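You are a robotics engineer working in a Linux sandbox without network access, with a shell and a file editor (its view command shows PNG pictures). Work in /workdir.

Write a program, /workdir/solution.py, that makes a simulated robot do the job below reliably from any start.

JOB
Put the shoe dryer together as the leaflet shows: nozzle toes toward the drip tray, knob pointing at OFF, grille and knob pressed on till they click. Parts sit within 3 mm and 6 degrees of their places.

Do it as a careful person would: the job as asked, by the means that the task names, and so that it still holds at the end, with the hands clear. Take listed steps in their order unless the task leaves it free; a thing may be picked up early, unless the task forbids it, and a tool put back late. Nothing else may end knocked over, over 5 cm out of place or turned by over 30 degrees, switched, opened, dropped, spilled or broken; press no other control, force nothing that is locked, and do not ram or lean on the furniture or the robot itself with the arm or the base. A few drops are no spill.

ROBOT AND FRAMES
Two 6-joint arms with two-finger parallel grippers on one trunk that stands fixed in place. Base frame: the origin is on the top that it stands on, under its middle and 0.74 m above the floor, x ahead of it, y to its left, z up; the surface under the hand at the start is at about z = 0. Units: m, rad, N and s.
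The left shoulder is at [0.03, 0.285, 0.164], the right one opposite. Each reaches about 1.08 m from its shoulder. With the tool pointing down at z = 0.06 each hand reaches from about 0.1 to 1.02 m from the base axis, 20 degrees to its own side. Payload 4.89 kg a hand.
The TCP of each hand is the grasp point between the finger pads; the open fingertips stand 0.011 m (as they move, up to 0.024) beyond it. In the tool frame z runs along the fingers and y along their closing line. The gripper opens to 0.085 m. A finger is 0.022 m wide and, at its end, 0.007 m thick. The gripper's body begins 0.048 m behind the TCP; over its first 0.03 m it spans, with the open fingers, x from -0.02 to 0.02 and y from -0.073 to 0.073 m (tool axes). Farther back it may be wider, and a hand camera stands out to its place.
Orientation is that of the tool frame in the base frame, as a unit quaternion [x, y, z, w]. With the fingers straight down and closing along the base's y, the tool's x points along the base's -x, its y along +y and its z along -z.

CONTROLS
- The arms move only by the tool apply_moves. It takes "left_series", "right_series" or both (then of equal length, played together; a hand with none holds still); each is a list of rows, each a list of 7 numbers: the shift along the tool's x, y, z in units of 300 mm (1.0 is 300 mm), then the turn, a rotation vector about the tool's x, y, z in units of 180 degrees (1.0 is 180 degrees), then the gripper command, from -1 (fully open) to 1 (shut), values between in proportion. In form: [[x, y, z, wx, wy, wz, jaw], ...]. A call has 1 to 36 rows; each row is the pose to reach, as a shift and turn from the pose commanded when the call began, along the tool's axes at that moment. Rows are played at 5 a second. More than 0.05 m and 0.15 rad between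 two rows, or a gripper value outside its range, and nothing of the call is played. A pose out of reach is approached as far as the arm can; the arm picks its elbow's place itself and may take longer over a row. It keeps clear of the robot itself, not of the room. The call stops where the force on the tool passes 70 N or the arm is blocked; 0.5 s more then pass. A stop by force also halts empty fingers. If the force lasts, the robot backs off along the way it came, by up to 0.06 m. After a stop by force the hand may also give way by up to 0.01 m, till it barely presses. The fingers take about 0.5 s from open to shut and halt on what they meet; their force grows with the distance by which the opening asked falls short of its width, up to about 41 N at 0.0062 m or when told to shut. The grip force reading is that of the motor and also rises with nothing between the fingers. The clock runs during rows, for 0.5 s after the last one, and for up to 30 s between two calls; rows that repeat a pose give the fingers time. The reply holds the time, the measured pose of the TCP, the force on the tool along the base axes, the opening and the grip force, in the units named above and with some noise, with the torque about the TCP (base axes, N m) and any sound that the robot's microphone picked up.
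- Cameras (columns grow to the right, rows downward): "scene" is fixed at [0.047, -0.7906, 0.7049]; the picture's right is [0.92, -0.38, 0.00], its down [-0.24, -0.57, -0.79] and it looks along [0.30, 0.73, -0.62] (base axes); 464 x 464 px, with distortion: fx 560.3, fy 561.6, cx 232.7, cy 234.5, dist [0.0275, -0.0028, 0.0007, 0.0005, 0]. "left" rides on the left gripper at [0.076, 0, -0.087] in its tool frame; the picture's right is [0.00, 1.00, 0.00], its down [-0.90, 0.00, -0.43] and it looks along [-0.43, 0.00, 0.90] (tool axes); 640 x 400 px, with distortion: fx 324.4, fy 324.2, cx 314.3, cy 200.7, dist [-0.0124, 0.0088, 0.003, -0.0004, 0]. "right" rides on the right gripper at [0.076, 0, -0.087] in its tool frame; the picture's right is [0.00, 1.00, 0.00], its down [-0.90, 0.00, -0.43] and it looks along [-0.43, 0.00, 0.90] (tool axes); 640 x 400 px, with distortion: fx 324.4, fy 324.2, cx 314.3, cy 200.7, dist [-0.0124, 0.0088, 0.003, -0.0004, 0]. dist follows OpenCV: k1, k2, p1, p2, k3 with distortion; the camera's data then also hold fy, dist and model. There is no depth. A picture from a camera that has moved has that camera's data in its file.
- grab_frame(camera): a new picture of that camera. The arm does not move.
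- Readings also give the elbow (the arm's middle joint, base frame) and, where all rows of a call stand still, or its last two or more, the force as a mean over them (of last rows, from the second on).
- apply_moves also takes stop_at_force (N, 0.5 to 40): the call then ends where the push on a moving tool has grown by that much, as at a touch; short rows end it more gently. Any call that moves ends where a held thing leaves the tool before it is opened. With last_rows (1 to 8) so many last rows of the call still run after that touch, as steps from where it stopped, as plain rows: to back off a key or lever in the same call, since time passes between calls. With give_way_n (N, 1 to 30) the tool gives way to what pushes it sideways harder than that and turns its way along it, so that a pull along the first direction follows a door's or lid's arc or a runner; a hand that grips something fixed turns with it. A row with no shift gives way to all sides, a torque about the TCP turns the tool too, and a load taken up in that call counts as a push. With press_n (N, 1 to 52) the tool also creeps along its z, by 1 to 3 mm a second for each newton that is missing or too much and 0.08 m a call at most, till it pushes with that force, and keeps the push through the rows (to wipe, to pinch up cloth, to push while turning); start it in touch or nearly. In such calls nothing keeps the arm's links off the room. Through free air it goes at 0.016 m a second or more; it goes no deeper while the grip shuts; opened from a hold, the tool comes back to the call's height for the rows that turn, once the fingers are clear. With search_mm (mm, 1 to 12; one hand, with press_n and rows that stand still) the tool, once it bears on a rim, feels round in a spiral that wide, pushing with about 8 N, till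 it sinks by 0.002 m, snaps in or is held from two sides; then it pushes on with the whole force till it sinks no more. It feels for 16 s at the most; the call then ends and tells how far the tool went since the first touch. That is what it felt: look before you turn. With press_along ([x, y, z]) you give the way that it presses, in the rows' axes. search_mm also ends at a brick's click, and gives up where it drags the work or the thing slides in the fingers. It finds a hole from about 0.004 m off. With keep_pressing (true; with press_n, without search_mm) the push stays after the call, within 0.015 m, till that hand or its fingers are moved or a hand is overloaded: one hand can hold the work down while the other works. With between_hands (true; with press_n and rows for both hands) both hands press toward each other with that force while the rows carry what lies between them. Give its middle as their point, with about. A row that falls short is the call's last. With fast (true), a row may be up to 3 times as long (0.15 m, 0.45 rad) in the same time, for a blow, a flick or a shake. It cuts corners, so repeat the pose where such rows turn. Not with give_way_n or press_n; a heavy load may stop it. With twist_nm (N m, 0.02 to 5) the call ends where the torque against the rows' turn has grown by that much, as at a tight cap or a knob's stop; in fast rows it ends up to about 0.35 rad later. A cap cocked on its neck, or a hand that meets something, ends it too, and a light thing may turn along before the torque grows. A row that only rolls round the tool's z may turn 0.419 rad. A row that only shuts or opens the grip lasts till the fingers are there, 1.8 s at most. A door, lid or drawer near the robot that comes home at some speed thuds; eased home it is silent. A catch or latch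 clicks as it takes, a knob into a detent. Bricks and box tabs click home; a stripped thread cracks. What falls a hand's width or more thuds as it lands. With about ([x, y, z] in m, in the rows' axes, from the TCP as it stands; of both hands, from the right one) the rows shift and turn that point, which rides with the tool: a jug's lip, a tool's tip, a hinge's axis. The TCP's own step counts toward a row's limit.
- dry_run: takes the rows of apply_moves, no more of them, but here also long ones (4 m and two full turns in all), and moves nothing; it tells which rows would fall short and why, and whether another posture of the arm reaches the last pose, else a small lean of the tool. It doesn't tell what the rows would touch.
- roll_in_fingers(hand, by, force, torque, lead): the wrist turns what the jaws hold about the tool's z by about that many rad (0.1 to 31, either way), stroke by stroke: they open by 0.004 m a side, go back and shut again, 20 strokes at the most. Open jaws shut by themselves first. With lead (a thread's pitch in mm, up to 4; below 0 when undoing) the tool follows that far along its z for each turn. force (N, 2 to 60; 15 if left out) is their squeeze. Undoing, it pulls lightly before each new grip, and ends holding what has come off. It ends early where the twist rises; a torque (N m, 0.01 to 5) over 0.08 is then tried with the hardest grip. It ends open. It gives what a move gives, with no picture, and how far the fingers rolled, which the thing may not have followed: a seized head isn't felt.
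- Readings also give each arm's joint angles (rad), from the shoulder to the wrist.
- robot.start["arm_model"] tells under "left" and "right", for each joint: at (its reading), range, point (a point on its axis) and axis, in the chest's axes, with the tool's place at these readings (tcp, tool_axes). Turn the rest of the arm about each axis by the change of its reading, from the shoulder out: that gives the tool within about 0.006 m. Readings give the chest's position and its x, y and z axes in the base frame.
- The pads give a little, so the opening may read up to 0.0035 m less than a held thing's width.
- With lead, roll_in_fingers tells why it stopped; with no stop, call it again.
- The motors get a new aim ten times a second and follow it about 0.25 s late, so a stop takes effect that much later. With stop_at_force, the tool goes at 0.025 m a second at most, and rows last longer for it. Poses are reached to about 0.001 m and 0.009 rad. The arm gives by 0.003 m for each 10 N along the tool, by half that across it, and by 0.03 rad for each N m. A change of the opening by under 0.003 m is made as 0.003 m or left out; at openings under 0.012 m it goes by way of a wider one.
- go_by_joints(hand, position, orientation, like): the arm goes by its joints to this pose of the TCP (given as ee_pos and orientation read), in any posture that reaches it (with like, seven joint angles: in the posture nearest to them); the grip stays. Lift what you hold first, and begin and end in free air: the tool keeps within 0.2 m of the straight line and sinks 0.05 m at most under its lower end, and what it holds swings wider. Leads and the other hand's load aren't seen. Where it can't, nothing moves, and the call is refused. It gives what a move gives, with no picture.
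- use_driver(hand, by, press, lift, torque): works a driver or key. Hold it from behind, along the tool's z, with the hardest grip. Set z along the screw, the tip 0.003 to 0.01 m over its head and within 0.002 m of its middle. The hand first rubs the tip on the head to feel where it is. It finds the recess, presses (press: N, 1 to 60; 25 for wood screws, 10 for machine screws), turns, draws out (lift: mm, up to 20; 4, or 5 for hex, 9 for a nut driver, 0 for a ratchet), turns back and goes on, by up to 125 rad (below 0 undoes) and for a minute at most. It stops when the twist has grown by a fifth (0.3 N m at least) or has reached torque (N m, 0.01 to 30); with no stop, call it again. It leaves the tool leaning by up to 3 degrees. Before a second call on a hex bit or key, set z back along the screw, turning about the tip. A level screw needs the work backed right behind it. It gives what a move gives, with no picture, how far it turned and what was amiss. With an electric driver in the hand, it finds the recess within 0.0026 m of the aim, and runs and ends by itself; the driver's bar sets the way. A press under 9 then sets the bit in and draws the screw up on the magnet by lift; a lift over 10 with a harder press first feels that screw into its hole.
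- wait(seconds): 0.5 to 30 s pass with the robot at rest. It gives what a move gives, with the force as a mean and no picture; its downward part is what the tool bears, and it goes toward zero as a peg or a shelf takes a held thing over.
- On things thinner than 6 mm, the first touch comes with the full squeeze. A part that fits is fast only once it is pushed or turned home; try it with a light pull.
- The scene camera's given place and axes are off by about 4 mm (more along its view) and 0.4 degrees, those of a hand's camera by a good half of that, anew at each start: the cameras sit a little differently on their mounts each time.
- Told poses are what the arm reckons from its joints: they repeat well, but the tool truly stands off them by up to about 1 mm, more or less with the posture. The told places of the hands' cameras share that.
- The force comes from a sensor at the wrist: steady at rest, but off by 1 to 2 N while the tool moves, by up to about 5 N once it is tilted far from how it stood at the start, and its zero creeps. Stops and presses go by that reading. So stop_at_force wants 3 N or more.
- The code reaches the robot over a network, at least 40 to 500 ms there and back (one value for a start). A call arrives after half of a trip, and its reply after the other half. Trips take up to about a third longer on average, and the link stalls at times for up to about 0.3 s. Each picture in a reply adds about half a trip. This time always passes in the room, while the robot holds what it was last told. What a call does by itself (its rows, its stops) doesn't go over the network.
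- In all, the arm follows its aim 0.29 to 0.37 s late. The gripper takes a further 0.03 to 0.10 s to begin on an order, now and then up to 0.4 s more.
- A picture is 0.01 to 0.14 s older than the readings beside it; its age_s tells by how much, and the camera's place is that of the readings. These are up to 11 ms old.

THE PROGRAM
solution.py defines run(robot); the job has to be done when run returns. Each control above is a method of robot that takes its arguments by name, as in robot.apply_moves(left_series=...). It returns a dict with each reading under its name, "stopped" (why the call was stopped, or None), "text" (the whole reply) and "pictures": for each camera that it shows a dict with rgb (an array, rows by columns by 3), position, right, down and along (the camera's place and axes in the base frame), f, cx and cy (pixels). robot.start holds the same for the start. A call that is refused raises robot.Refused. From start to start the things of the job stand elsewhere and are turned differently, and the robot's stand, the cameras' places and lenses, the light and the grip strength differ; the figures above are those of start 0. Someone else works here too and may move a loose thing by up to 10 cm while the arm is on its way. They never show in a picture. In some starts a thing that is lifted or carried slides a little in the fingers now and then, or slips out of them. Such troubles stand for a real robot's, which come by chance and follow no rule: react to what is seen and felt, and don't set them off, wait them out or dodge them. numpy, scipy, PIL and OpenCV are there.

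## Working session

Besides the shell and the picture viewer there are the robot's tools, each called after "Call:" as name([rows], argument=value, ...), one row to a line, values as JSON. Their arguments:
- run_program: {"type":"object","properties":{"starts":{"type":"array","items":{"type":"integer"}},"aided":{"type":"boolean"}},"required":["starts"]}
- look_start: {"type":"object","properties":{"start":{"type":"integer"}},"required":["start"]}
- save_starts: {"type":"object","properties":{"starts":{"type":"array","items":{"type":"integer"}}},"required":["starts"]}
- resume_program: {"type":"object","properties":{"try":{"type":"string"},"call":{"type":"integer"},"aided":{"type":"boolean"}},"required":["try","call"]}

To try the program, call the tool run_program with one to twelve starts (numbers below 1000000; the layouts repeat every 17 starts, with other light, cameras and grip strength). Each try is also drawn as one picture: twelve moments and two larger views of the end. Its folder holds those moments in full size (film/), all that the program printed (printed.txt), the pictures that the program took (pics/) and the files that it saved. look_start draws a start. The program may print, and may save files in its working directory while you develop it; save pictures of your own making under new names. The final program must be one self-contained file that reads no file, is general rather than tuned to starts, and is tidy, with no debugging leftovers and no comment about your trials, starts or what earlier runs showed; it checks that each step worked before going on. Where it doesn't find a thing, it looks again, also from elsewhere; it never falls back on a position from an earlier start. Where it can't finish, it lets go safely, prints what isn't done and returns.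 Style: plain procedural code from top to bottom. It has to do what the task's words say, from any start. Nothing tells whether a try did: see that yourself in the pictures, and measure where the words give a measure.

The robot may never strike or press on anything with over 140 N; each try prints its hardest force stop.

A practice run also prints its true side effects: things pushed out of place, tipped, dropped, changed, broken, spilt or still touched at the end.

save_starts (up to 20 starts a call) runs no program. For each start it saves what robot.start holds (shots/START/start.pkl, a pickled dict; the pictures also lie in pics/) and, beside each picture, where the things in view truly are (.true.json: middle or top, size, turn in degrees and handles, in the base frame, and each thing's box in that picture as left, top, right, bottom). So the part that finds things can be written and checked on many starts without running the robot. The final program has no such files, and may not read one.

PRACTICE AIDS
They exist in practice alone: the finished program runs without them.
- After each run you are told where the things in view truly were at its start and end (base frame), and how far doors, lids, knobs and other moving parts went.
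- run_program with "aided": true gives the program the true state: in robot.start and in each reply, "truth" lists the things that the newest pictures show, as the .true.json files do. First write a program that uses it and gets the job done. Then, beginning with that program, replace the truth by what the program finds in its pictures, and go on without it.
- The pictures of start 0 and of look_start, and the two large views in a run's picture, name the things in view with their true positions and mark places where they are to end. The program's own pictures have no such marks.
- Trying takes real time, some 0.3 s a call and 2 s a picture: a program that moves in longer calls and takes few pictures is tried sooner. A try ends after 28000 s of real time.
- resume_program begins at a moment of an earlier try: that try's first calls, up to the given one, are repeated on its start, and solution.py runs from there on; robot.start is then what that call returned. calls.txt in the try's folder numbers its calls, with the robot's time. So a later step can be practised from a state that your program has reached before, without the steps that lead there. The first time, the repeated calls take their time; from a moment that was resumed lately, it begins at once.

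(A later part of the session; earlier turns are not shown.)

```bash
cd /workdir; ls -la . dev runs; cat dev/p1_arm.py
```

```text
.:
total 56
drwxr-xr-x  7 agent agent  4096 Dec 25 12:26 .
drwxr-xr-x 22 root  root   4096 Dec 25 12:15 ..
drwxr-xr-x  2 agent agent  4096 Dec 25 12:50 dev
-rw-r--r--  1 agent agent   632 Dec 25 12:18 lay.py
drwxr-xr-x  2 agent agent  4096 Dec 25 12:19 pics
drwxr-xr-x 22 agent agent  4096 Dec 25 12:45 runs
drwxr-xr-x 19 agent agent  4096 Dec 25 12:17 shots
-rw-r--r--  1 agent agent 20029 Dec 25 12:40 solution.py
drwxr-xr-x  3 agent agent  4096 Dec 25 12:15 start0

dev:
total 80
drwxr-xr-x 2 agent agent  4096 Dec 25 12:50 .
drwxr-xr-x 7 agent agent  4096 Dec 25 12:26 ..
-rw-r--r-- 1 agent agent   595 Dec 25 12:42 dsheet.py
-rw-r--r-- 1 agent agent  1101 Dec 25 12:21 geo.py
-rw-r--r-- 1 agent agent  2303 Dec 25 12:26 kin0.py
-rw-r--r-- 1 agent agent  1397 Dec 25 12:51 m_body.py
-rw-r--r-- 1 agent agent 16416 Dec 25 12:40 p1_arm.py
-rw-r--r-- 1 agent agent 14447 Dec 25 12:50 p2_fit.py
-rw-r--r-- 1 agent agent   728 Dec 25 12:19 sheet.py
-rw-r--r-- 1 agent agent  1485 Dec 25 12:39 t_plan.py
-rw-r--r-- 1 agent agent  3902 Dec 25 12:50 vlib.py
-rw-r--r-- 1 agent agent  3613 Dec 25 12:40 x_collect.py
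-rw-r--r-- 1 agent agent  2224 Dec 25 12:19 xlib.py

runs:
total 88
drwxr-xr-x 22 agent agent 4096 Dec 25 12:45 .
drwxr-xr-x  7 agent agent 4096 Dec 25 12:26 ..
drwxr-xr-x  3 agent agent 4096 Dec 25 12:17 002_start1
drwxr-xr-x  4 agent agent 4096 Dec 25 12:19 003_start0
drwxr-xr-x  4 agent agent 4096 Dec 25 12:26 004_start5
drwxr-xr-x  4 agent agent 4096 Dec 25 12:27 005_start5
drwxr-xr-x  4 agent agent 4096 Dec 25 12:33 006_start5
drwxr-xr-x  4 agent agent 4096 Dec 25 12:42 007_start0
drwxr-xr-x  4 agent agent 4096 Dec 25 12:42 007_start13
drwxr-xr-x  4 agent agent 4096 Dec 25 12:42 007_start9
drwxr-xr-x  4 agent agent 4096 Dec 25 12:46 008_start1
drwxr-xr-x  4 agent agent 4096 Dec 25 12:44 008_start10
drwxr-xr-x  4 agent agent 4096 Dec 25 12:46 008_start11
drwxr-xr-x  4 agent agent 4096 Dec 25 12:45 008_start12
drwxr-xr-x  4 agent agent 4096 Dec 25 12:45 008_start16
drwxr-xr-x  4 agent agent 4096 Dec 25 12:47 008_start2
drwxr-xr-x  4 agent agent 4096 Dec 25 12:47 008_start3
drwxr-xr-x  4 agent agent 4096 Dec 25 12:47 008_start4
drwxr-xr-x  4 agent agent 4096 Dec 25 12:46 008_start5
drwxr-xr-x  4 agent agent 4096 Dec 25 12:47 008_start6
drwxr-xr-x  4 agent agent 4096 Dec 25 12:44 008_start7
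drwxr-xr-x  4 agent agent 4096 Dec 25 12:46 008_start8
"""Assembles the shoe dryer as its leaflet shows.

The hand cameras find the table's walls, the leaflet, the dryer body and the loose parts by
fitting shape models to the pictures. Each part is then gripped by whichever arm gets at it,
measured in the fingers, lined up with its place, pushed home by feel and checked by sight.
Lengths are in metres. A pose is a 4 x 4 matrix, in the base frame unless it is said otherwise.
"""
import cv2
import numpy as np
from scipy.spatial.transform import Rotation

HANDS = ("left", "right")
OTHER = {"left": "right", "right": "left"}
MIRROR = {"left": np.array([1.0, 1.0, 1.0]), "right": np.array([1.0, -1.0, 1.0])}
UP = np.array([0.0, 0.0, 1.0])
FULL_OPEN = 0.085

state = {}


class Trouble(Exception):
    """A step did not go as it should."""


# ---------------------------------------------------------------- poses

def shift(x=0.0, y=0.0, z=0.0):
    pose = np.eye(4)
    pose[:3, 3] = x, y, z
    return pose


def turn(axis, degrees):
    pose = np.eye(4)
    pose[:3, :3] = Rotation.from_euler(axis, degrees, degrees=True).as_matrix()
    return pose


def inverse(pose):
    return np.linalg.inv(pose)


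def carry(pose, points):
    return np.asarray(points) @ pose[:3, :3].T + pose[:3, 3]


def nudged(pose, step):
    """The pose shifted by step[:3] and turned about its own origin by the rotation vector step[3:]."""
    new = pose.copy()
    new[:3, :3] = Rotation.from_rotvec(step[3:]).as_matrix() @ pose[:3, :3]
    new[:3, 3] += step[:3]
    return new


def difference(pose, reference):
    """The step with which nudged() takes the reference to the pose."""
    spin = Rotation.from_matrix(pose[:3, :3] @ reference[:3, :3].T).as_rotvec()
    return np.r_[pose[:3, 3] - reference[:3, 3], spin]


def heading(pose):
    return np.degrees(np.arctan2(pose[1, 0], pose[0, 0]))


def unit(vectors):
    return vectors / np.maximum(np.linalg.norm(vectors, axis=-1, keepdims=True), 1e-12)


DOWN = turn("y", 180)


# ---------------------------------------------------------------- the arms

ARM_ROOT = np.array([0.06, 0.42, 0.164])
UPPER_ARM, FOREARM, SIDE_STEP, WRIST, HAND_LENGTH = 0.425, 0.392, 0.134, 0.1, 0.242
JOINT_LOW = np.array([-2.9, -1.6, 0.15, -1.1, 0.35, -3.0])
JOINT_HIGH = np.array([2.9, 1.9, 2.82, 4.7, 2.79, 3.0])
LINK_RADII = np.repeat([0.068, 0.051, 0.068, 0.045, 0.048], [3, 8, 4, 8, 10])
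SHOULDER_BALLS, FOREARM_BALLS, WRIST_BALLS = slice(0, 11), slice(15, 21), slice(23, 33)


def arm_shape(hand, joints):
    """Tool poses, and the middles of the balls that wrap the links, for rows of joint angles."""
    q = np.atleast_2d(joints)
    zero = np.zeros(len(q))
    ahead = np.stack([np.cos(q[:, 0]), -np.sin(q[:, 0]), zero], 1)
    aside = np.stack([np.sin(q[:, 0]), np.cos(q[:, 0]), zero], 1)
    pitch = q[:, 1] + q[:, 2] - q[:, 3]

    def way(angle):
        return np.sin(angle)[:, None] * ahead + np.cos(angle)[:, None] * UP

    def along(origin, direction, lengths):
        return origin[:, None] + direction[:, None] * np.array(lengths)[:, None]

    upper, fore, neck = way(q[:, 1]), way(q[:, 1] + q[:, 2]), way(pitch + np.pi / 2)
    axes = np.stack([ahead, aside, zero[:, None] + UP], 2)
    axes = axes @ Rotation.from_euler("YXZ", np.c_[pitch, q[:, 4] - np.pi / 2, q[:, 5]]).as_matrix() @ DOWN[:3, :3]
    root = zero[:, None] + ARM_ROOT
    elbow = root + UPPER_ARM * upper
    wrist = elbow + FOREARM * fore
    head = wrist - SIDE_STEP * aside + WRIST * neck
    balls = np.concatenate([
        along(root, -aside, [0.08, 0.12, 0.155]),
        along(root - 0.138 * aside, upper, np.linspace(0.06, 0.365, 8)),
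        along(elbow, -aside, [0.015, 0.06, 0.11, 0.155]),
        along(elbow - 0.007 * aside, fore, np.linspace(0.06, 0.35, 8)),
        along(wrist, aside, [0.018, -0.03, -0.075]),
        along(wrist - SIDE_STEP * aside, neck, [-0.025, 0.015, 0.055]),
        along(head, axes[:, :, 2], [-0.025, 0.015, 0.055, 0.095])], 1)
    mirror = MIRROR[hand]
    tools = np.tile(np.eye(4), (len(q), 1, 1))
    tools[:, :3, :3] = axes * mirror * mirror[:, None]
    tools[:, :3, 3] = (head + HAND_LENGTH * axes[:, :, 2]) * mirror
    return tools, balls * mirror


def joints_for(hand, tools):
    """Joint angles, elbow up, for tool poses; a row is NaN where its pose is out of reach."""
    tools = np.asarray(tools).reshape(-1, 4, 4)
    mirror = MIRROR[hand]
    axes = tools[:, :3, :3] * mirror * mirror[:, None]
    head = tools[:, :3, 3] * mirror - HAND_LENGTH * axes[:, :, 2] - ARM_ROOT
    radius = np.hypot(head[:, 0], head[:, 1])
    with np.errstate(invalid="ignore"):
        pan = np.arctan2(head[:, 1], head[:, 0]) + np.arcsin(SIDE_STEP / np.maximum(radius, SIDE_STEP))
        local = Rotation.from_euler("z", -pan[:, None]).as_matrix() @ axes @ DOWN[:3, :3]
        pitch = np.arctan2(local[:, 0, 2], local[:, 2, 2])
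        lean = -np.arcsin(np.clip(local[:, 1, 2], -1, 1))
        roll = np.arctan2(local[:, 1, 0], local[:, 1, 1])
        out = np.sqrt(radius ** 2 - SIDE_STEP ** 2) - WRIST * np.cos(pitch)
        high = head[:, 2] + WRIST * np.sin(pitch)
        elbow = np.arccos((out ** 2 + high ** 2 - UPPER_ARM ** 2 - FOREARM ** 2) / (2 * UPPER_ARM * FOREARM))
        lift = np.arctan2(out, high) - np.arctan2(FOREARM * np.sin(elbow), UPPER_ARM + FOREARM * np.cos(elbow))
    q = np.stack([-pan, lift, elbow, lift + elbow - pitch, lean + np.pi / 2, roll], 1)
    q[~(np.all((q > JOINT_LOW) & (q < JOINT_HIGH), 1) & (radius > 0.17))] = np.nan
    return q


def tip_reach(opening):
    """How far the fingertips stand beyond the TCP at this opening."""
    return np.sqrt(0.05715 ** 2 - (opening / 2 - 0.0049) ** 2) - 0.032


def hand_balls(opening):
    """Balls (x, y, z, radius) that wrap the gripper and its camera, in the tool frame."""
    half, tip = opening / 2, tip_reach(opening)
    balls = [(0, 0, -0.125, 0.043), (0, 0, -0.098, 0.042), (0.055, 0, -0.113, 0.016)]
    for side in (1, -1):
        balls += [(0.084, 0.008 * side, -0.099, 0.026), (0, 0.016 * side, -0.068, 0.021),
                  (-0.044, 0.011 * side, -0.088, 0.018), (-0.044, 0.011 * side, -0.115, 0.018),
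                  (0, side * (0.04 + 0.28 * half), -0.088, 0.021), (0, side * (0.025 + 0.7 * half), -0.064, 0.02)]
        for x in (-0.0072, 0.0, 0.0072):
            balls += [(x, side * (half + 0.0037), tip - back, 0.0039) for back in (0.0039, 0.011, 0.022)]
        for x in (-0.004, 0.004):
            balls += [(x, side * (half + 0.009), tip - back, 0.006) for back in (0.012, 0.022, 0.033)]
            balls += [(2.5 * x, side * (half + out), tip - 0.05, 0.01) for out in (0.007, 0.022)]
    return np.array(balls)


def joints_now(hand):
    return np.delete(np.array(state["reading"][hand + "_joint angles"], float), 2)


def tool_now(hand):
    pose = shift(*state["reading"][hand + "_ee_pos"])
    pose[:3, :3] = Rotation.from_quat(state["reading"][hand + "_orientation"]).as_matrix()
    return pose


def opening_now(hand):
    return float(np.clip(state["reading"][hand + "_grip_width"], 0, FULL_OPEN))


def whole_arm(hand, joints=None):
    """All balls (x, y, z, radius) of an arm and its hand."""
    tools, links = arm_shape(hand, joints_now(hand) if joints is None else joints)
    grip = hand_balls(opening_now(hand))
    grip = grip[grip[:, 3] > 0.005]
    return np.r_[np.c_[links[0], LINK_RADII], np.c_[carry(tools[0], grip[:, :3]), grip[:, 3]]]


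# ---------------------------------------------------------------- keeping clear

def block(pose, half_x, half_y, low, high, rounding=0.0, berth=0.0):
    """An obstacle: a prism with rounded corners, and the extra berth that it is given."""
    return pose @ shift(z=(low + high) / 2), np.array([half_x, half_y, (high - low) / 2]), rounding, berth


FIXTURES = [block(shift(), 0.052, 0.052, 0, 0.09, 0.052, 0.006),
            block(shift(-0.02), 0.095, 0.026, 0.085, 0.12, 0.01, 0.006),
            block(shift(z=0.1) @ turn("y", -15), 0.026, 0.026, 0, 1.0, 0.026, 0.012)]
FIXTURES += [block(shift(0.06, y), radius, radius, 0, top, radius, 0.006)
             for y in (0.42, -0.42) for radius, top in ((0.076, 0.05), (0.064, 0.228))]
OWN_FOOT = {"left": (3, 4), "right": (5, 6)}


def block_distance(obstacle, points):
    pose, half, rounding, berth = obstacle
    over = np.abs((points - pose[:3, 3]) @ pose[:3, :3]) - half
    flat = over[..., :2] + rounding
    flat = np.linalg.norm(np.maximum(flat, 0), axis=-1) + np.minimum(flat.max(-1), 0) - rounding
    high = over[..., 2]
    return np.hypot(np.maximum(flat, 0), np.maximum(high, 0)) + np.minimum(np.maximum(flat, high), 0) - berth


def ball_distance(points, radii, balls):
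    """For each row of points, the least gap between their balls and the given ones."""
    square = (points ** 2).sum(-1)[..., None] + (balls[..., None, :, :3] ** 2).sum(-1)
    square = square - 2 * points @ np.swapaxes(balls[..., :3], -1, -2)
    return (np.sqrt(np.maximum(square, 0)) - radii[:, None] - balls[..., None, :, 3]).min((-1, -2))


def clearance(hand, joints, obstacles, opening, load=None, other_arm=None):
    """For each row of joint angles, the least room that the arm, the hand and its load have to spare."""
    joints = np.atleast_2d(joints)
    room = np.full(len(joints), -1.0)
    valid = ~np.isnan(joints).any(1)
    if not valid.any():
        return room
    tools, links = arm_shape(hand, joints[valid])
    grip = hand_balls(opening)
    grip[:, 3] += np.where(grip[:, 3] > 0.012, 0.003, 0.0)
    bare = len(LINK_RADII) + len(grip)
    if load is not None:
        grip = np.r_[grip, load]
    points = np.concatenate([links, grip[:, :3] @ np.swapaxes(tools[:, :3, :3], 1, 2) + tools[:, None, :3, 3]], 1)
    radii = np.r_[LINK_RADII + 0.006, grip[:, 3]]
    gaps = np.minimum(state["far wall"] - points[..., 0], state["left wall"] - points[..., 1]) - 0.004
    gaps = np.minimum(gaps, points[..., 1] + 0.95)
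    gaps[:, :bare] = np.minimum(gaps[:, :bare], points[:, :bare, 2] + 0.002)
    for index, obstacle in enumerate(FIXTURES + obstacles):
        pose, half = obstacle[:2]
        near = ((points - pose[:3, 3]) ** 2).sum(-1) < (np.linalg.norm(half) + radii + 0.06) ** 2
        near[:, :WRIST_BALLS.start if index in OWN_FOOT[hand] else 4] = False
        if near.any():
            gaps[near] = np.minimum(gaps[near], block_distance(obstacle, points[near]))
    gaps -= radii
    least = gaps.min(1)
    own = np.concatenate([links, np.broadcast_to(LINK_RADII[:, None], links.shape[:2] + (1,))], 2)
    coarse = np.flatnonzero((radii > 0.005) | (np.arange(len(radii)) >= bare))
    for first, balls in ((WRIST_BALLS.start, SHOULDER_BALLS), (WRIST_BALLS.stop, FOREARM_BALLS)):
        outer = coarse[coarse >= first]
        least = np.minimum(least, ball_distance(points[:, outer], radii[outer], own[:, balls]) - 0.008)
    if other_arm is not None:
        least = np.minimum(least, ball_distance(points[:, coarse], radii[coarse], other_arm) - 0.012)
    room[valid] = least
    return room


def joint_line(start, end):
    steps = np.abs(end - start) @ [0.7, 0.7, 0.5, 0.35, 0.3, 0.14] / 0.02
    return np.linspace(start, end, int(steps) + 2)


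def tool_line(start, end, step=0.02):
    """Tool poses along the straight way between two poses, both ends included."""
    gap = difference(end, start)
    count = int(max(np.linalg.norm(gap[:3]), 0.3 * np.linalg.norm(gap[3:])) / step) + 1
    return np.array([nudged(start, gap * k / count) for k in range(count + 1)])


def find_path(hand, start, goal, room_at, berth=0.015, tries=150):
    """Corners of a free way in joint space, or None. It keeps the berth, except close to tight ends."""
    ends = np.array([start, goal])
    end_room = np.minimum(room_at(ends), berth) - 0.002
    if end_room[1] < -0.003:
        return None

    def free(a, b):
        line = joint_line(a, b)
        away = np.abs(line[:, None] - ends) @ [0.7, 0.7, 0.5, 0.35, 0.3, 0.14]
        needed = np.minimum((end_room + 0.1 * np.maximum(away - 0.03, 0)).min(1), berth)
        heads = arm_shape(hand, line)[1][:, -4, :2] * MIRROR[hand][:2] - ARM_ROOT[:2]
        if np.linalg.norm(heads, axis=1).min() < 0.16:
            return False
        return all((room_at(line[k::3]) >= needed[k::3]).all() for k in range(min(3, len(line))))

    if free(start, goal):
        return [start, goal]
    tools = arm_shape(hand, ends)[0]
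    trees = [[(start, None)], [(goal, None)]]
    random = np.random.default_rng(0)
    for attempt in range(tries):
        if attempt < 8:
            via = joints_for(hand, shift(z=0.06 * (attempt // 2 + 1)) @ tools[attempt % 2])[0]
        else:
            mix = random.uniform()
            via = mix * start + (1 - mix) * goal
            jog = random.normal(size=6) * [0.1, 0.1, 0.08, 0.15, 0.15, 0.3] * random.choice([0.5, 1.0, 1.8])
            via = joints_for(hand, nudged(arm_shape(hand, via)[0][0], jog + [0, 0, 0.06, 0, 0, 0]))[0]
        if room_at(via)[0] < 0.5 * berth:
            continue
        joined = []
        for tree in trees:
            order = np.argsort([np.abs(node - via) @ [3, 3, 2, 1, 1, 0.5] for node, _ in tree])
            parent = next((k for k in order[:2] if free(tree[k][0], via)), None)
            if parent is not None:
                tree.append((via, parent))
                joined.append(tree)
        if len(joined) == 2:
            halves = []
            for tree in trees:
                halves.append([tree[-1]])
                while halves[-1][-1][1] is not None:
                    halves[-1].append(tree[halves[-1][-1][1]])
            corners = [node for node, _ in halves[0][::-1] + halves[1][1:]]
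            path, at = [start], 0
            while at < len(corners) - 1:
                at = next(k for k in range(len(corners) - 1, at, -1) if k == at + 1 or free(corners[at], corners[k]))
                path.append(corners[at])
            return path
    return None


# ---------------------------------------------------------------- moving

def play(hand, poses, origin=None, **options):
    """Moves the tool through the poses, taken as steps from the origin (the measured pose if none is given)."""
    origin = tool_now(hand) if origin is None else origin
    for first in range(0, len(poses), 36):
        rows = []
        for pose in poses[first:first + 36]:
            step = inverse(origin) @ pose
            spin = Rotation.from_matrix(step[:3, :3]).as_rotvec()
            rows.append([*map(float, step[:3, 3] / 0.3), *map(float, spin / np.pi), state["jaw"][hand]])
        state["reading"] = state["robot"].apply_moves(**{hand + "_series": rows}, **options)
        if state["reading"]["stopped"]:
            break
        origin = poses[first + len(rows) - 1]
    return state["reading"]["stopped"]


def glide(hand, goal, step=0.035, **options):
    """Moves the tool straight to the goal; tells why it stopped short, if it did."""
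    poses = list(tool_line(tool_now(hand), goal, step)[1:])
    return play(hand, poses + ([] if options else poses[-1:]), **options)


def follow(hand, path):
    """Moves the arm along a way in joint space."""
    poses = []
    for start, end in zip(path, path[1:]):
        line = np.linspace(start, end, 60)
        tools = arm_shape(hand, line)[0]
        shifts = np.linalg.norm(np.diff(tools[:, :3, 3], axis=0), axis=1) / 0.04
        spins = Rotation.from_matrix(tools[1:, :3, :3] @ np.swapaxes(tools[:-1, :3, :3], 1, 2)).magnitude() / 0.135
        swings = np.abs(np.diff(line, axis=0)).max(1) / 0.16
        rows = np.r_[0, np.cumsum(np.max([shifts, spins, swings], 0) + 1e-9)]
        marks = np.interp(np.linspace(0, rows[-1], int(rows[-1]) + 2)[1:], rows, np.linspace(0, 1, 60))
        poses += list(arm_shape(hand, start + np.r_[marks, 1.0][:, None] * (end - start))[0])
    stopped = play(hand, poses, arm_shape(hand, path[0])[0][0])
    if stopped:
        raise Trouble(f"the {hand} arm was stopped on its way: {stopped}")
    if np.linalg.norm(tool_now(hand)[:3, 3] - poses[-1][:3, 3]) > 0.01:
        raise Trouble(f"the {hand} arm fell short of its aim")


def set_jaws(hand, opening):
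    state["jaw"][hand] = float(np.clip(1 - 2 * opening / FULL_OPEN, -1, 1))
    play(hand, [tool_now(hand)] * 2)


def model_joints(hand):
    """The joint angles at which the arm model gives the measured tool pose."""
    joints = joints_for(hand, tool_now(hand))[0]
    return joints if np.abs(joints - joints_now(hand)).max() < 0.05 else joints_now(hand)
```

```bash
cd /workdir; cat dev/p2_fit.py; cat dev/vlib.py; cat dev/m_body.py
```

```text
# ---------------------------------------------------------------- shape models

TONES = {"dark": (-0.33, -0.33, -0.33), "light": (0.33, 0.33, 0.33), "pale": (-0.6, 0.0, 1.0), "grey": (-1.0, 0.0, 0.5),
         "blue": (-0.7, 0.0, 0.7), "red": (0.7, -0.7, 0.0), "green": (-0.7, 0.8, 0.0), "any": (0.0, 0.0, 0.0)}


def ring(half_x, half_y, z, rounding=0.0, x=0.0, y=0.0, facets=4):
    """A rounded rectangle, counterclockwise seen from above."""
    points = []
    for corner, (sx, sy) in enumerate(((1, 1), (-1, 1), (-1, -1), (1, -1))):
        for angle in np.linspace(0, np.pi / 2, facets + 1 if rounding else 1) + corner * np.pi / 2:
            points.append((x + sx * (half_x - rounding) + rounding * np.cos(angle),
                           y + sy * (half_y - rounding) + rounding * np.sin(angle), z))
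    return np.array(points)


def circle(radius, z, x=0.0, y=0.0, facets=36):
    angles = np.arange(facets) * 2 * np.pi / facets
    return np.c_[x + radius * np.cos(angles), y + radius * np.sin(angles), np.full(facets, z)]


def prism(lower, top, tone, creases=False):
    return lower, np.c_[lower[:, :2], np.full(len(lower), top)], tone, creases


def build_model(solids, marks=()):
    """Solids are convex (lower ring, upper ring, tone, whether the upper rim shows as a crease).

    Marks are (ring, tone) on upward faces. The model lists their edges, each with the normals
    of the two faces that meet in it, and the planes that bound each solid.
    """
    edges, hulls = [], []
    for index, (lower, upper, tone, creases) in enumerate(solids):
        lower_next, upper_next = np.roll(lower, -1, 0), np.roll(upper, -1, 0)
        sides = unit(np.cross(upper_next - lower, upper - lower_next))
        caps = unit(np.array([-np.cross(lower, lower_next).sum(0), np.cross(upper, upper_next).sum(0)]))
        normals = np.r_[sides, caps]
        hulls.append(np.c_[normals, (np.r_[lower, upper] @ normals.T).max(0)])
        for k in range(len(lower)):
            edges += [(lower[k], lower_next[k], sides[k], caps[0], TONES[tone], (index, 0, 0)),
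                      (upper[k], upper_next[k], sides[k], caps[1], TONES[tone], (index, creases, 0)),
                      (lower[k], upper[k], sides[k], sides[k - 1], TONES[tone], (index, 0, 0))]
    for points, tone in marks:
        for a, b in zip(points, np.roll(points, -1, 0)):
            edges.append((a, b, unit(np.cross(b - a, UP)), UP, TONES[tone], (-1, 0, 1)))
    model = dict(zip(("from", "to", "side", "cap", "tone", "role"), np.array(edges, float).transpose(1, 0, 2)))
    width = max(len(hull) for hull in hulls)
    model["hulls"] = np.array([np.r_[hull, np.repeat(hull[:1], width - len(hull), 0)] for hull in hulls])
    model["solid tones"] = np.array([TONES[solid[2]] for solid in solids])
    model["rings"] = [np.r_[solid[0], solid[1]] for solid in solids]
    model["corners"] = np.concatenate(model["rings"])
    model["middle"] = (model["corners"].min(0) + model["corners"].max(0)) / 2
    model["half"] = np.ptp(model["corners"], axis=0) / 2
    return model


def pierce(model, eye, points):
    """Where the rays from the eye (at 0) to the points (at 1) enter each solid; inf where they miss it."""
    hulls = model["hulls"]
    slope = np.tensordot(points - eye, hulls[..., :3], (1, 2))
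    slope[np.abs(slope) < 1e-12] = 1e-12
    reach = (hulls[..., 3] - hulls[..., :3] @ eye) / slope
    enter = np.where(slope < 0, reach, 0).max(-1)
    return np.where(enter < np.where(slope > 0, reach, np.inf).min(-1), enter, np.inf)


def outline(model, eye, spacing):
    """Points on the model's edges that show from the eye: place, direction, outward way, tone and edge number."""
    ray = eye - (model["from"] + model["to"]) / 2
    side, cap = (model["side"] * ray).sum(1) > 0, (model["cap"] * ray).sum(1) > 0
    owner, crease, mark = model["role"].T
    chosen = np.flatnonzero(np.where(mark > 0, cap, (side != cap) | (side & cap & (crease > 0))))
    ends = np.cumsum(np.linalg.norm(model["to"][chosen] - model["from"][chosen], axis=1))
    stations = np.arange(spacing / 2, ends[-1], spacing)
    slot = np.searchsorted(ends, stations)
    edge = chosen[slot]
    direction = unit(model["to"][edge] - model["from"][edge])
    points = model["to"][edge] - direction * (ends[slot] - stations)[:, None]
    across = unit(np.cross(direction, points - eye))
    outward = model["side"][edge] + model["cap"][edge] * (side != cap)[edge, None] * (mark[edge, None] == 0)
    outward = across * np.sign((across * outward).sum(1))[:, None]
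    enter = pierce(model, eye, points + 0.0005 * outward)
    rim = ((side != cap) & (mark == 0))[edge]
    alike = (model["tone"][edge, None] == model["solid tones"]).all(-1) & rim[:, None]
    foreign = owner[edge, None] != np.arange(len(model["hulls"]))
    keep = ~(foreign & ((enter < 0.99) | (alike & np.isfinite(enter)))).any(1)
    tones = model["tone"][edge] * (rim | (mark[edge] > 0))[:, None]
    return points[keep], direction[keep], outward[keep], tones[keep], edge[keep]


# ---------------------------------------------------------------- pictures

def camera_pose(view):
    return view["tool"] @ state["mount"][view["hand"]]


def project(view, points, camera=None):
    """Pixels and depths of points."""
    camera = camera_pose(view) if camera is None else camera
    local = (points - camera[:3, 3]) @ camera[:3, :3]
    depth = local[..., 2]
    x, y = np.moveaxis(np.clip(local[..., :2] / np.maximum(depth, 1e-3)[..., None], -3, 3), -1, 0)
    k1, k2, p1, p2, k3 = view["dist"]
    r2 = np.minimum(x * x + y * y, 2.0)
    gain = 1 + r2 * (k1 + r2 * (k2 + r2 * k3))
    u = x * gain + 2 * p1 * x * y + p2 * (r2 + 2 * x * x)
    v = y * gain + p1 * (r2 + 2 * y * y) + 2 * p2 * x * y
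    return np.stack([u * view["f"] + view["cx"], v * view["fy"] + view["cy"]], -1), depth


def sample(image, pixels):
    """The image's values at a two-dimensional array of pixel places."""
    return cv2.remap(image, pixels.astype(np.float32), None, cv2.INTER_LINEAR, borderMode=cv2.BORDER_REPLICATE)


def in_sight(view, points, others=()):
    """Which points lie in the picture with neither the robot nor one of the other things in front of them."""
    pixels, depth = project(view, points)
    rows, columns = view["cover"].shape
    u, v = np.moveaxis(np.round(pixels).astype(int), -1, 0)
    clear = (u > 3) & (v > 3) & (u < columns - 4) & (v < rows - 4) & (depth > 0.02)
    clear &= depth < view["cover"][np.clip(v, 0, rows - 1), np.clip(u, 0, columns - 1)]
    return clear & ~hidden(camera_pose(view)[:3, 3], points, others)


def hidden(eye, points, others):
    """Which points have one of the things between them and the eye."""
    covered = np.zeros(len(points), bool)
    rays = unit(points - eye)
    for thing in others:
        model, back = MODELS[thing["kind"]], inverse(thing["pose"])
        towards = carry(thing["pose"], model["middle"]) - eye
        near = np.flatnonzero(towards @ towards - (rays @ towards) ** 2 < model["half"] @ model["half"])
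        if len(near):
            covered[near] |= (pierce(model, carry(back, eye), carry(back, points[near])) < 0.99).any(1)
    return covered


def finger_shapes(opening):
    """Corner points of convex pieces that cover the fingers, in the tool frame."""
    half, tip = opening / 2, tip_reach(opening)
    pieces = []
    for side in (1, -1):
        for wide, inner, outer, back, front in ((0.0115, 0.0, 0.008, 0.04, 0.0), (0.01, 0.006, 0.016, 0.05, 0.006),
                                                (0.015, 0.004, 0.036, 0.06, 0.036), (0.021, -0.004, 0.045, 0.075, 0.043)):
            pieces.append(np.array([(x, side * (half + y), tip - z)
                                    for x in (-wide, wide) for y in (inner, outer) for z in (back, front)]))
    return pieces


def make_view(hand, picture):
    """A picture with its camera's data, the tool's pose and the depth at which the robot covers each pixel."""
    told = shift(*picture["position"])
    told[:3, :3] = Rotation.from_matrix(np.array([picture[k] for k in ("right", "down", "along")]).T).as_matrix()
    if hand not in state["told mount"]:
        state["told mount"][hand] = state["mount"][hand] = inverse(tool_now(hand)) @ told
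    view = {key: picture[key] for key in ("f", "fy", "cx", "cy", "dist")}
    view.update(hand=hand, tool=told @ inverse(state["told mount"][hand]), opening=opening_now(hand))
    view["image"] = cv2.GaussianBlur(np.asarray(picture["rgb"], np.float32), (0, 0), 0.6)
    cover = np.full(view["image"].shape[:2], np.inf, np.float32)
    mast = [(-0.27 * z, 0, 0.1 + z, 0.026) for z in np.arange(0, 0.8, 0.025)]
    mast += [(x, 0, 0.103, 0.03) for x in np.arange(-0.1, 0.07, 0.02)] + [(0, 0, z, 0.053) for z in (0.015, 0.06)]
    feet = [(0.06, y, z, 0.07) for y in (0.42, -0.42) for z in np.arange(0.02, 0.2, 0.03)]
    balls = np.r_[mast, feet, whole_arm(hand)[:WRIST_BALLS.start], whole_arm(OTHER[hand])]
    shell = unit(np.array([(x, y, z) for x in (-1, 0, 1) for y in (-1, 0, 1) for z in (-1, 0, 1) if x or y or z]))
    pixels, depths = project(view, balls[:, None, :3] + 1.05 * balls[:, 3:, None] * shell)
    for k in np.argsort(-depths.mean(1)):
        if depths[k].min() > 0.02:
            cv2.fillConvexPoly(cover, cv2.convexHull(pixels[k].astype(np.int32)), float(depths[k].mean()))
    fingers = np.zeros(cover.shape, np.uint8)
    for piece in finger_shapes(view["opening"]):
        pixels = project(view, carry(view["tool"], piece))[0]
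        cv2.fillConvexPoly(fingers, cv2.convexHull(np.round(pixels).astype(np.int32)), 1)
    rim = 7 if hand in state["calibrated"] else 25
    cover[cv2.dilate(fingers, np.ones((rim, rim), np.uint8)) > 0] = 0
    view["cover"] = cover
    return view


def take_view(hand):
    view = make_view(hand, state["robot"].grab_frame(camera=hand)["pictures"][hand])
    state["views"].append(view)
    return view


# ---------------------------------------------------------------- fitting models to edges

def edge_profiles(view, model, pose, others, span):
    """For each visible edge point, how well an edge of the right tone shows at each offset across it."""
    camera = camera_pose(view)
    eye = carry(inverse(pose), camera[:3, 3])
    distance = np.linalg.norm(eye - model["middle"])
    spacing = max(2.5 * distance / view["f"], np.linalg.norm(model["half"]) / 45)
    local, direction, outward, tones, edge = outline(model, eye, spacing)
    points = carry(pose, local)
    keep = np.ones(len(points), bool) if others is None else in_sight(view, points, others)
    found = {"all": len(points), "points": points[keep], "local": local[keep], "edge": edge[keep]}
    if keep.sum() < 6:
        return None
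    points, tones = points[keep], tones[keep]
    pixels, depth = project(view, points)
    tangent = unit(project(view, points + 1e-4 * direction[keep] @ pose[:3, :3].T)[0] - pixels)
    normal = tangent[:, ::-1] * [1, -1]
    away = project(view, points + 1e-4 * outward[keep] @ pose[:3, :3].T)[0] - pixels
    normal *= np.where((normal * away).sum(1) < 0, -1, 1)[:, None]
    offsets = np.arange(-span - 2, span + 2.1, 0.5)
    line = pixels[:, None] + offsets[:, None] * normal[:, None]
    colours = sum(sample(view["image"], line + k * tangent[:, None]) for k in (-1.2, 0, 1.2)) / 3
    steep = np.linalg.norm(colours[:, 5:-3] - colours[:, 3:-5], axis=-1)
    logs = np.log(colours + 8)
    tone = np.einsum("nsc,nc->ns", logs[:, :-8] - logs[:, 8:], tones)
    tone = np.where(tones.any(1)[:, None], tone, 0.5 * np.linalg.norm(logs[:, :-8] - logs[:, 8:], axis=-1))
    before, here, after = steep[:, :-2], steep[:, 1:-1], steep[:, 2:]
    peak = (here > before) & (here >= after)
    found["offsets"] = offsets[5:-5] + 0.25 * (before - after) / np.minimum(before - 2 * here + after, -1e-6) * peak
    clear = np.clip(tone[:, 1:-1] / 0.12 - 0.25, 0, 1) * np.clip(here / 4 - 0.4, 0, 1)
    found["merit"] = peak * clear * np.sqrt(here / (here.max(1, keepdims=True) + 1e-6))
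    scaled = (pixels - [view["cx"], view["cy"]]) / view["f"]
    pull = np.c_[normal, -(normal * scaled).sum(1)] @ camera[:3, :3].T * (view["f"] / depth)[:, None]
    found.update(pixels=pixels, normal=normal, slope=np.c_[pull, np.cross(points - pose[:3, 3], pull)])
    return found


def fit_model(views, model, pose, spread, others=(), spans=(7, 4, 3), anchor=None):
    """Moves the model onto the edges in the views.

    spread is how far (shifts and turns, base axes) the pose may be from the anchor, by default the
    given pose. The result has the pose, the share of the visible edge points that lie on an edge
    (support), the share of the points that are visible (seen), and the pose's information matrix.
    """
    anchor = pose if anchor is None else anchor
    prior = np.diag(1 / np.square(spread)) if np.ndim(spread) == 1 else np.linalg.inv(spread)
    result = {"pose": pose, "support": 0.0, "seen": 0.0, "information": np.zeros((6, 6)), "each": [None] * len(views)}
    for span in spans:
        profiles = [edge_profiles(view, model, pose, others, span) for view in views]
        used = [found for found in profiles if found]
        if not used:
            return result
        offsets, merit, slope = (np.concatenate([found[key] for found in used]) for key in ("offsets", "merit", "slope"))
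        rows, step, lag = np.arange(len(slope)), np.zeros(6), difference(pose, anchor)
        for width in np.geomspace(0.6 * span, max(0.6, 0.15 * span), 7):
            miss = offsets - (slope @ step)[:, None]
            best = np.argmax(merit / (1 + (miss / width) ** 2), 1)
            miss = miss[rows, best]
            weight = merit[rows, best] / (1 + (miss / width) ** 2) ** 2
            information = slope.T @ (slope * weight[:, None]) / max(width, 0.8) ** 2
            pull = slope.T @ (weight * miss) / max(width, 0.8) ** 2
            step += np.linalg.solve(information + prior, pull - prior @ (lag + step))
        pose = nudged(pose, step)
    good = (np.abs(miss) < 1.3) & (merit[rows, best] > 0.25)
    cuts = np.cumsum([len(found["slope"]) for found in used])[:-1]
    for found, hits, place, share in zip(used, *(np.split(x, cuts) for x in (good, offsets[rows, best], weight))):
        found.update(good=hits, place=place, weight=share)
    result.update(pose=pose, support=good.mean(), information=information, each=profiles,
                  seen=max(len(found["slope"]) / found["all"] for found in used))
    return result

import pickle,glob,time,sys
for f in ('p1_arm','p2_fit'): exec(open(f'/workdir/dev/{f}.py').read())
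def reset(): state.update({'mount':{},'told mount':{},'calibrated':set(),'views':[],'far wall':.69,'left wall':.54})
def load(path):
    d=pickle.load(open(path,'rb')); reset(); V=[]
    for c in d['pics']:
        state['reading']=c['reading']; v=make_view(c['hand'],c); v.update(tag=c['tag'],rgb=c['rgb'],truth=c['truth'],reading=c['reading']); V.append(v)
    return V,d['truth']
def loadpk(path):
    c=pickle.load(open(path,'rb')); h=c['hand']; r=dict(pickle.load(open('/workdir/shots/0/start.pkl','rb')))
    for k in('ee_pos','orientation','grip_width','joint angles'): r[h+'_'+k]=c[k]
    r[OTHER[h]+'_joint angles']=[-2.5,-.5,0,1,1,1.5,0]
    state['reading']=r; v=make_view(h,c); v['rgb']=c['rgb']; v['tag']=path.split('/')[-1]; return v
KIND={'dryer body':'body','fan wheel':'wheel','charcoal filter':'filter','drip tray':'tray','air tube':'tube','shoe nozzle':'nozzle','fan grille':'grille','timer knob':'knob','dryer leaflet':'leaflet'}
def true_pose(t):
    k=KIND[t['name']]; P=shift(*t['centre'][:2])@turn('z',t['yaw'])
    if k=='body': P=P@shift(y=.03)
    if k=='nozzle': P=P@shift(y=.014)
    if k=='filter' and t['tilt']: P=P@shift(z=.007)@turn('y',90)@shift(z=-.027)
    return P
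def draw(view,found,scale=3,size=None,gam=.7):
    px=found['pixels']; lo=np.maximum(px.min(0)-12,0).astype(int); hi=np.minimum(px.max(0)+12,[639,399]).astype(int)
    if size: scale=size/max(hi-lo)
    im=(255*(view['rgb'][lo[1]:hi[1],lo[0]:hi[0],::-1]/255.)**gam).astype('u1'); im=cv2.resize(im,None,fx=scale,fy=scale,interpolation=cv2.INTER_CUBIC)
    for p,g in zip(px,found['good']):
        cv2.circle(im,tuple(map(int,np.round(((p-lo+.5)*scale-.5)*16))),14,(0,255,0) if g else (0,0,255),-1,cv2.LINE_AA,4)
    if size: o=np.zeros((size,size,3),'u1'); o[:im.shape[0],:im.shape[1]]=im[:size,:size]; im=o
    return im
def sheet(ims,cols,name='a'):
    H=max(i.shape[0] for i in ims);W=max(i.shape[1] for i in ims)
    o=np.zeros((H*((len(ims)+cols-1)//cols),W*cols,3),np.uint8)
    for k,i in enumerate(ims): o[k//cols*H:k//cols*H+i.shape[0],k%cols*W:k%cols*W+i.shape[1]]=i
    cv2.imwrite('/workdir/pics/'+name+'.png',o)
def measure(make,par,obs,spread,sig=None,rounds=3,spans=(7,4,3),fixed=()):
    """obs: list of [views,pose]; fits dims in par (dict, mm)"""
    keys=[k for k in par if k not in fixed]; p0=dict(par); anchors=[o[1] for o in obs]
    for it in range(rounds):
        m=make({k:v/1000 for k,v in par.items()}); dm=[make({j:(v+(.05 if j==k else 0))/1000 for j,v in par.items()}) for k in keys]
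        A=np.diag([1/(sig or 3)**2]*len(keys)); b=A@np.array([p0[k]-par[k] for k in keys]); res=[]
        for o,an in zip(obs,anchors):
            r=fit_model(o[0],m,o[1],spread,spans=spans,anchor=an); r=fit_model(o[0],m,r['pose'],spread,spans=(3,),anchor=an); o[1]=r['pose']; res.append(r)
            Js,Jp,w,y=[],[],[],[]
            for f in r['each']:
                if not f: continue
                e=f['edge']; t=(np.linalg.norm(f['local']-m['from'][e],axis=1)/np.linalg.norm(m['to'][e]-m['from'][e],axis=1))[:,None]
                Js.append(np.stack([(((d['from'][e]*(1-t)+d['to'][e]*t-f['local'])@o[1][:3,:3].T)*f['slope'][:,:3]).sum(1)/.05 for d in dm],1)); Jp.append(f['slope']); w.append(f['weight']); y.append(f['place'])
            if not Js: continue
            Js,Jp,w,y=map(np.concatenate,(Js,Jp,w,y)); Pr=np.diag(1/np.square(spread)); Hp=np.linalg.inv(Jp.T@(Jp*w[:,None])+Pr); C=Js.T@(Jp*w[:,None])
            A+=Js.T@(Js*w[:,None])-C@Hp@C.T; b+=Js.T@(w*y)-C@Hp@(Jp.T@(w*y)-Pr@difference(o[1],an))
        d=np.linalg.solve(A,b)
        for k,x in zip(keys,d): par[k]+=x
    sd=np.sqrt(np.diag(np.linalg.inv(A)))
    print(' '.join(f'{k}={par[k]:.2f}({s:.2f})' for k,s in zip(keys,sd)),'support',np.mean([r['support'] for r in res]).round(2))
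    return res
exec(open('/workdir/dev/vlib.py').read())
def make(p):
    c=p['c']; R=lambda i,z: ring(p['a']-i,p['b']-i,z,p['r']-i)
    S=[(R(p['cb'],0),R(0,.003),'pale',False),(R(0,.003),R(0,p['H']-c),'pale',False),(R(0,p['H']-c),R(.293*c,p['H']-.293*c),'pale',False),(R(.293*c,p['H']-.293*c),R(c,p['H']),'pale',False),prism(ring(p['la'],(p['ly']-.055)/2,0,y=-(p['ly']+.055)/2),p['lh'],'pale')]
    S+=[prism(ring(p['sa'],p['sb'],p['H'],p['sr'],x=s*p['sx']),p['sh'],'dark') for s in(1,-1)]
    M=[(ring(p['fa'],p['fb'],p['H'],x=p['fx']),'dark'),(circle(p['wr'],p['H']),'dark'),(ring(p['pa'],p['pb'],p['lh'],y=p['py']),'any')]
    return build_model(S,M)
par=dict(a=160,b=60,r=12,H=60,c=2,cb=1,la=149,ly=120,lh=22,sa=14,sb=22,sr=5,sx=120,sh=80,fa=7.6,fb=35.6,fx=-70,wr=35.5,pa=131,pb=23.2,py=-90)
reset(); obs=[[[loadpk(f'/workdir/runs/006_start5/body{k:02d}.pkl')],shift(.333,.053)@turn('z',-90)] for k in range(12)]
res=measure(make,par,obs,[.005,.005,.003,.01,.01,.02],rounds=4,fixed=('sx',),sig=5,spans=(10,6,3))
for f in ['007_start0','008_start3','008_start6','008_start8','008_start12']:
    V,T=load(f'runs/{f}/data.pkl'); P=true_pose([t for t in T if t['name']=='dryer body'][0])
    obs=[[[v],P] for v in V if v['tag']=='body']
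    res=measure(make,dict(par),obs,[.005,.005,.003,.01,.01,.02],rounds=2,fixed=('sx',),sig=2,spans=(10,6,3))
    print(np.round([difference(o[1],P)*1000 for o in obs],1).T)
```

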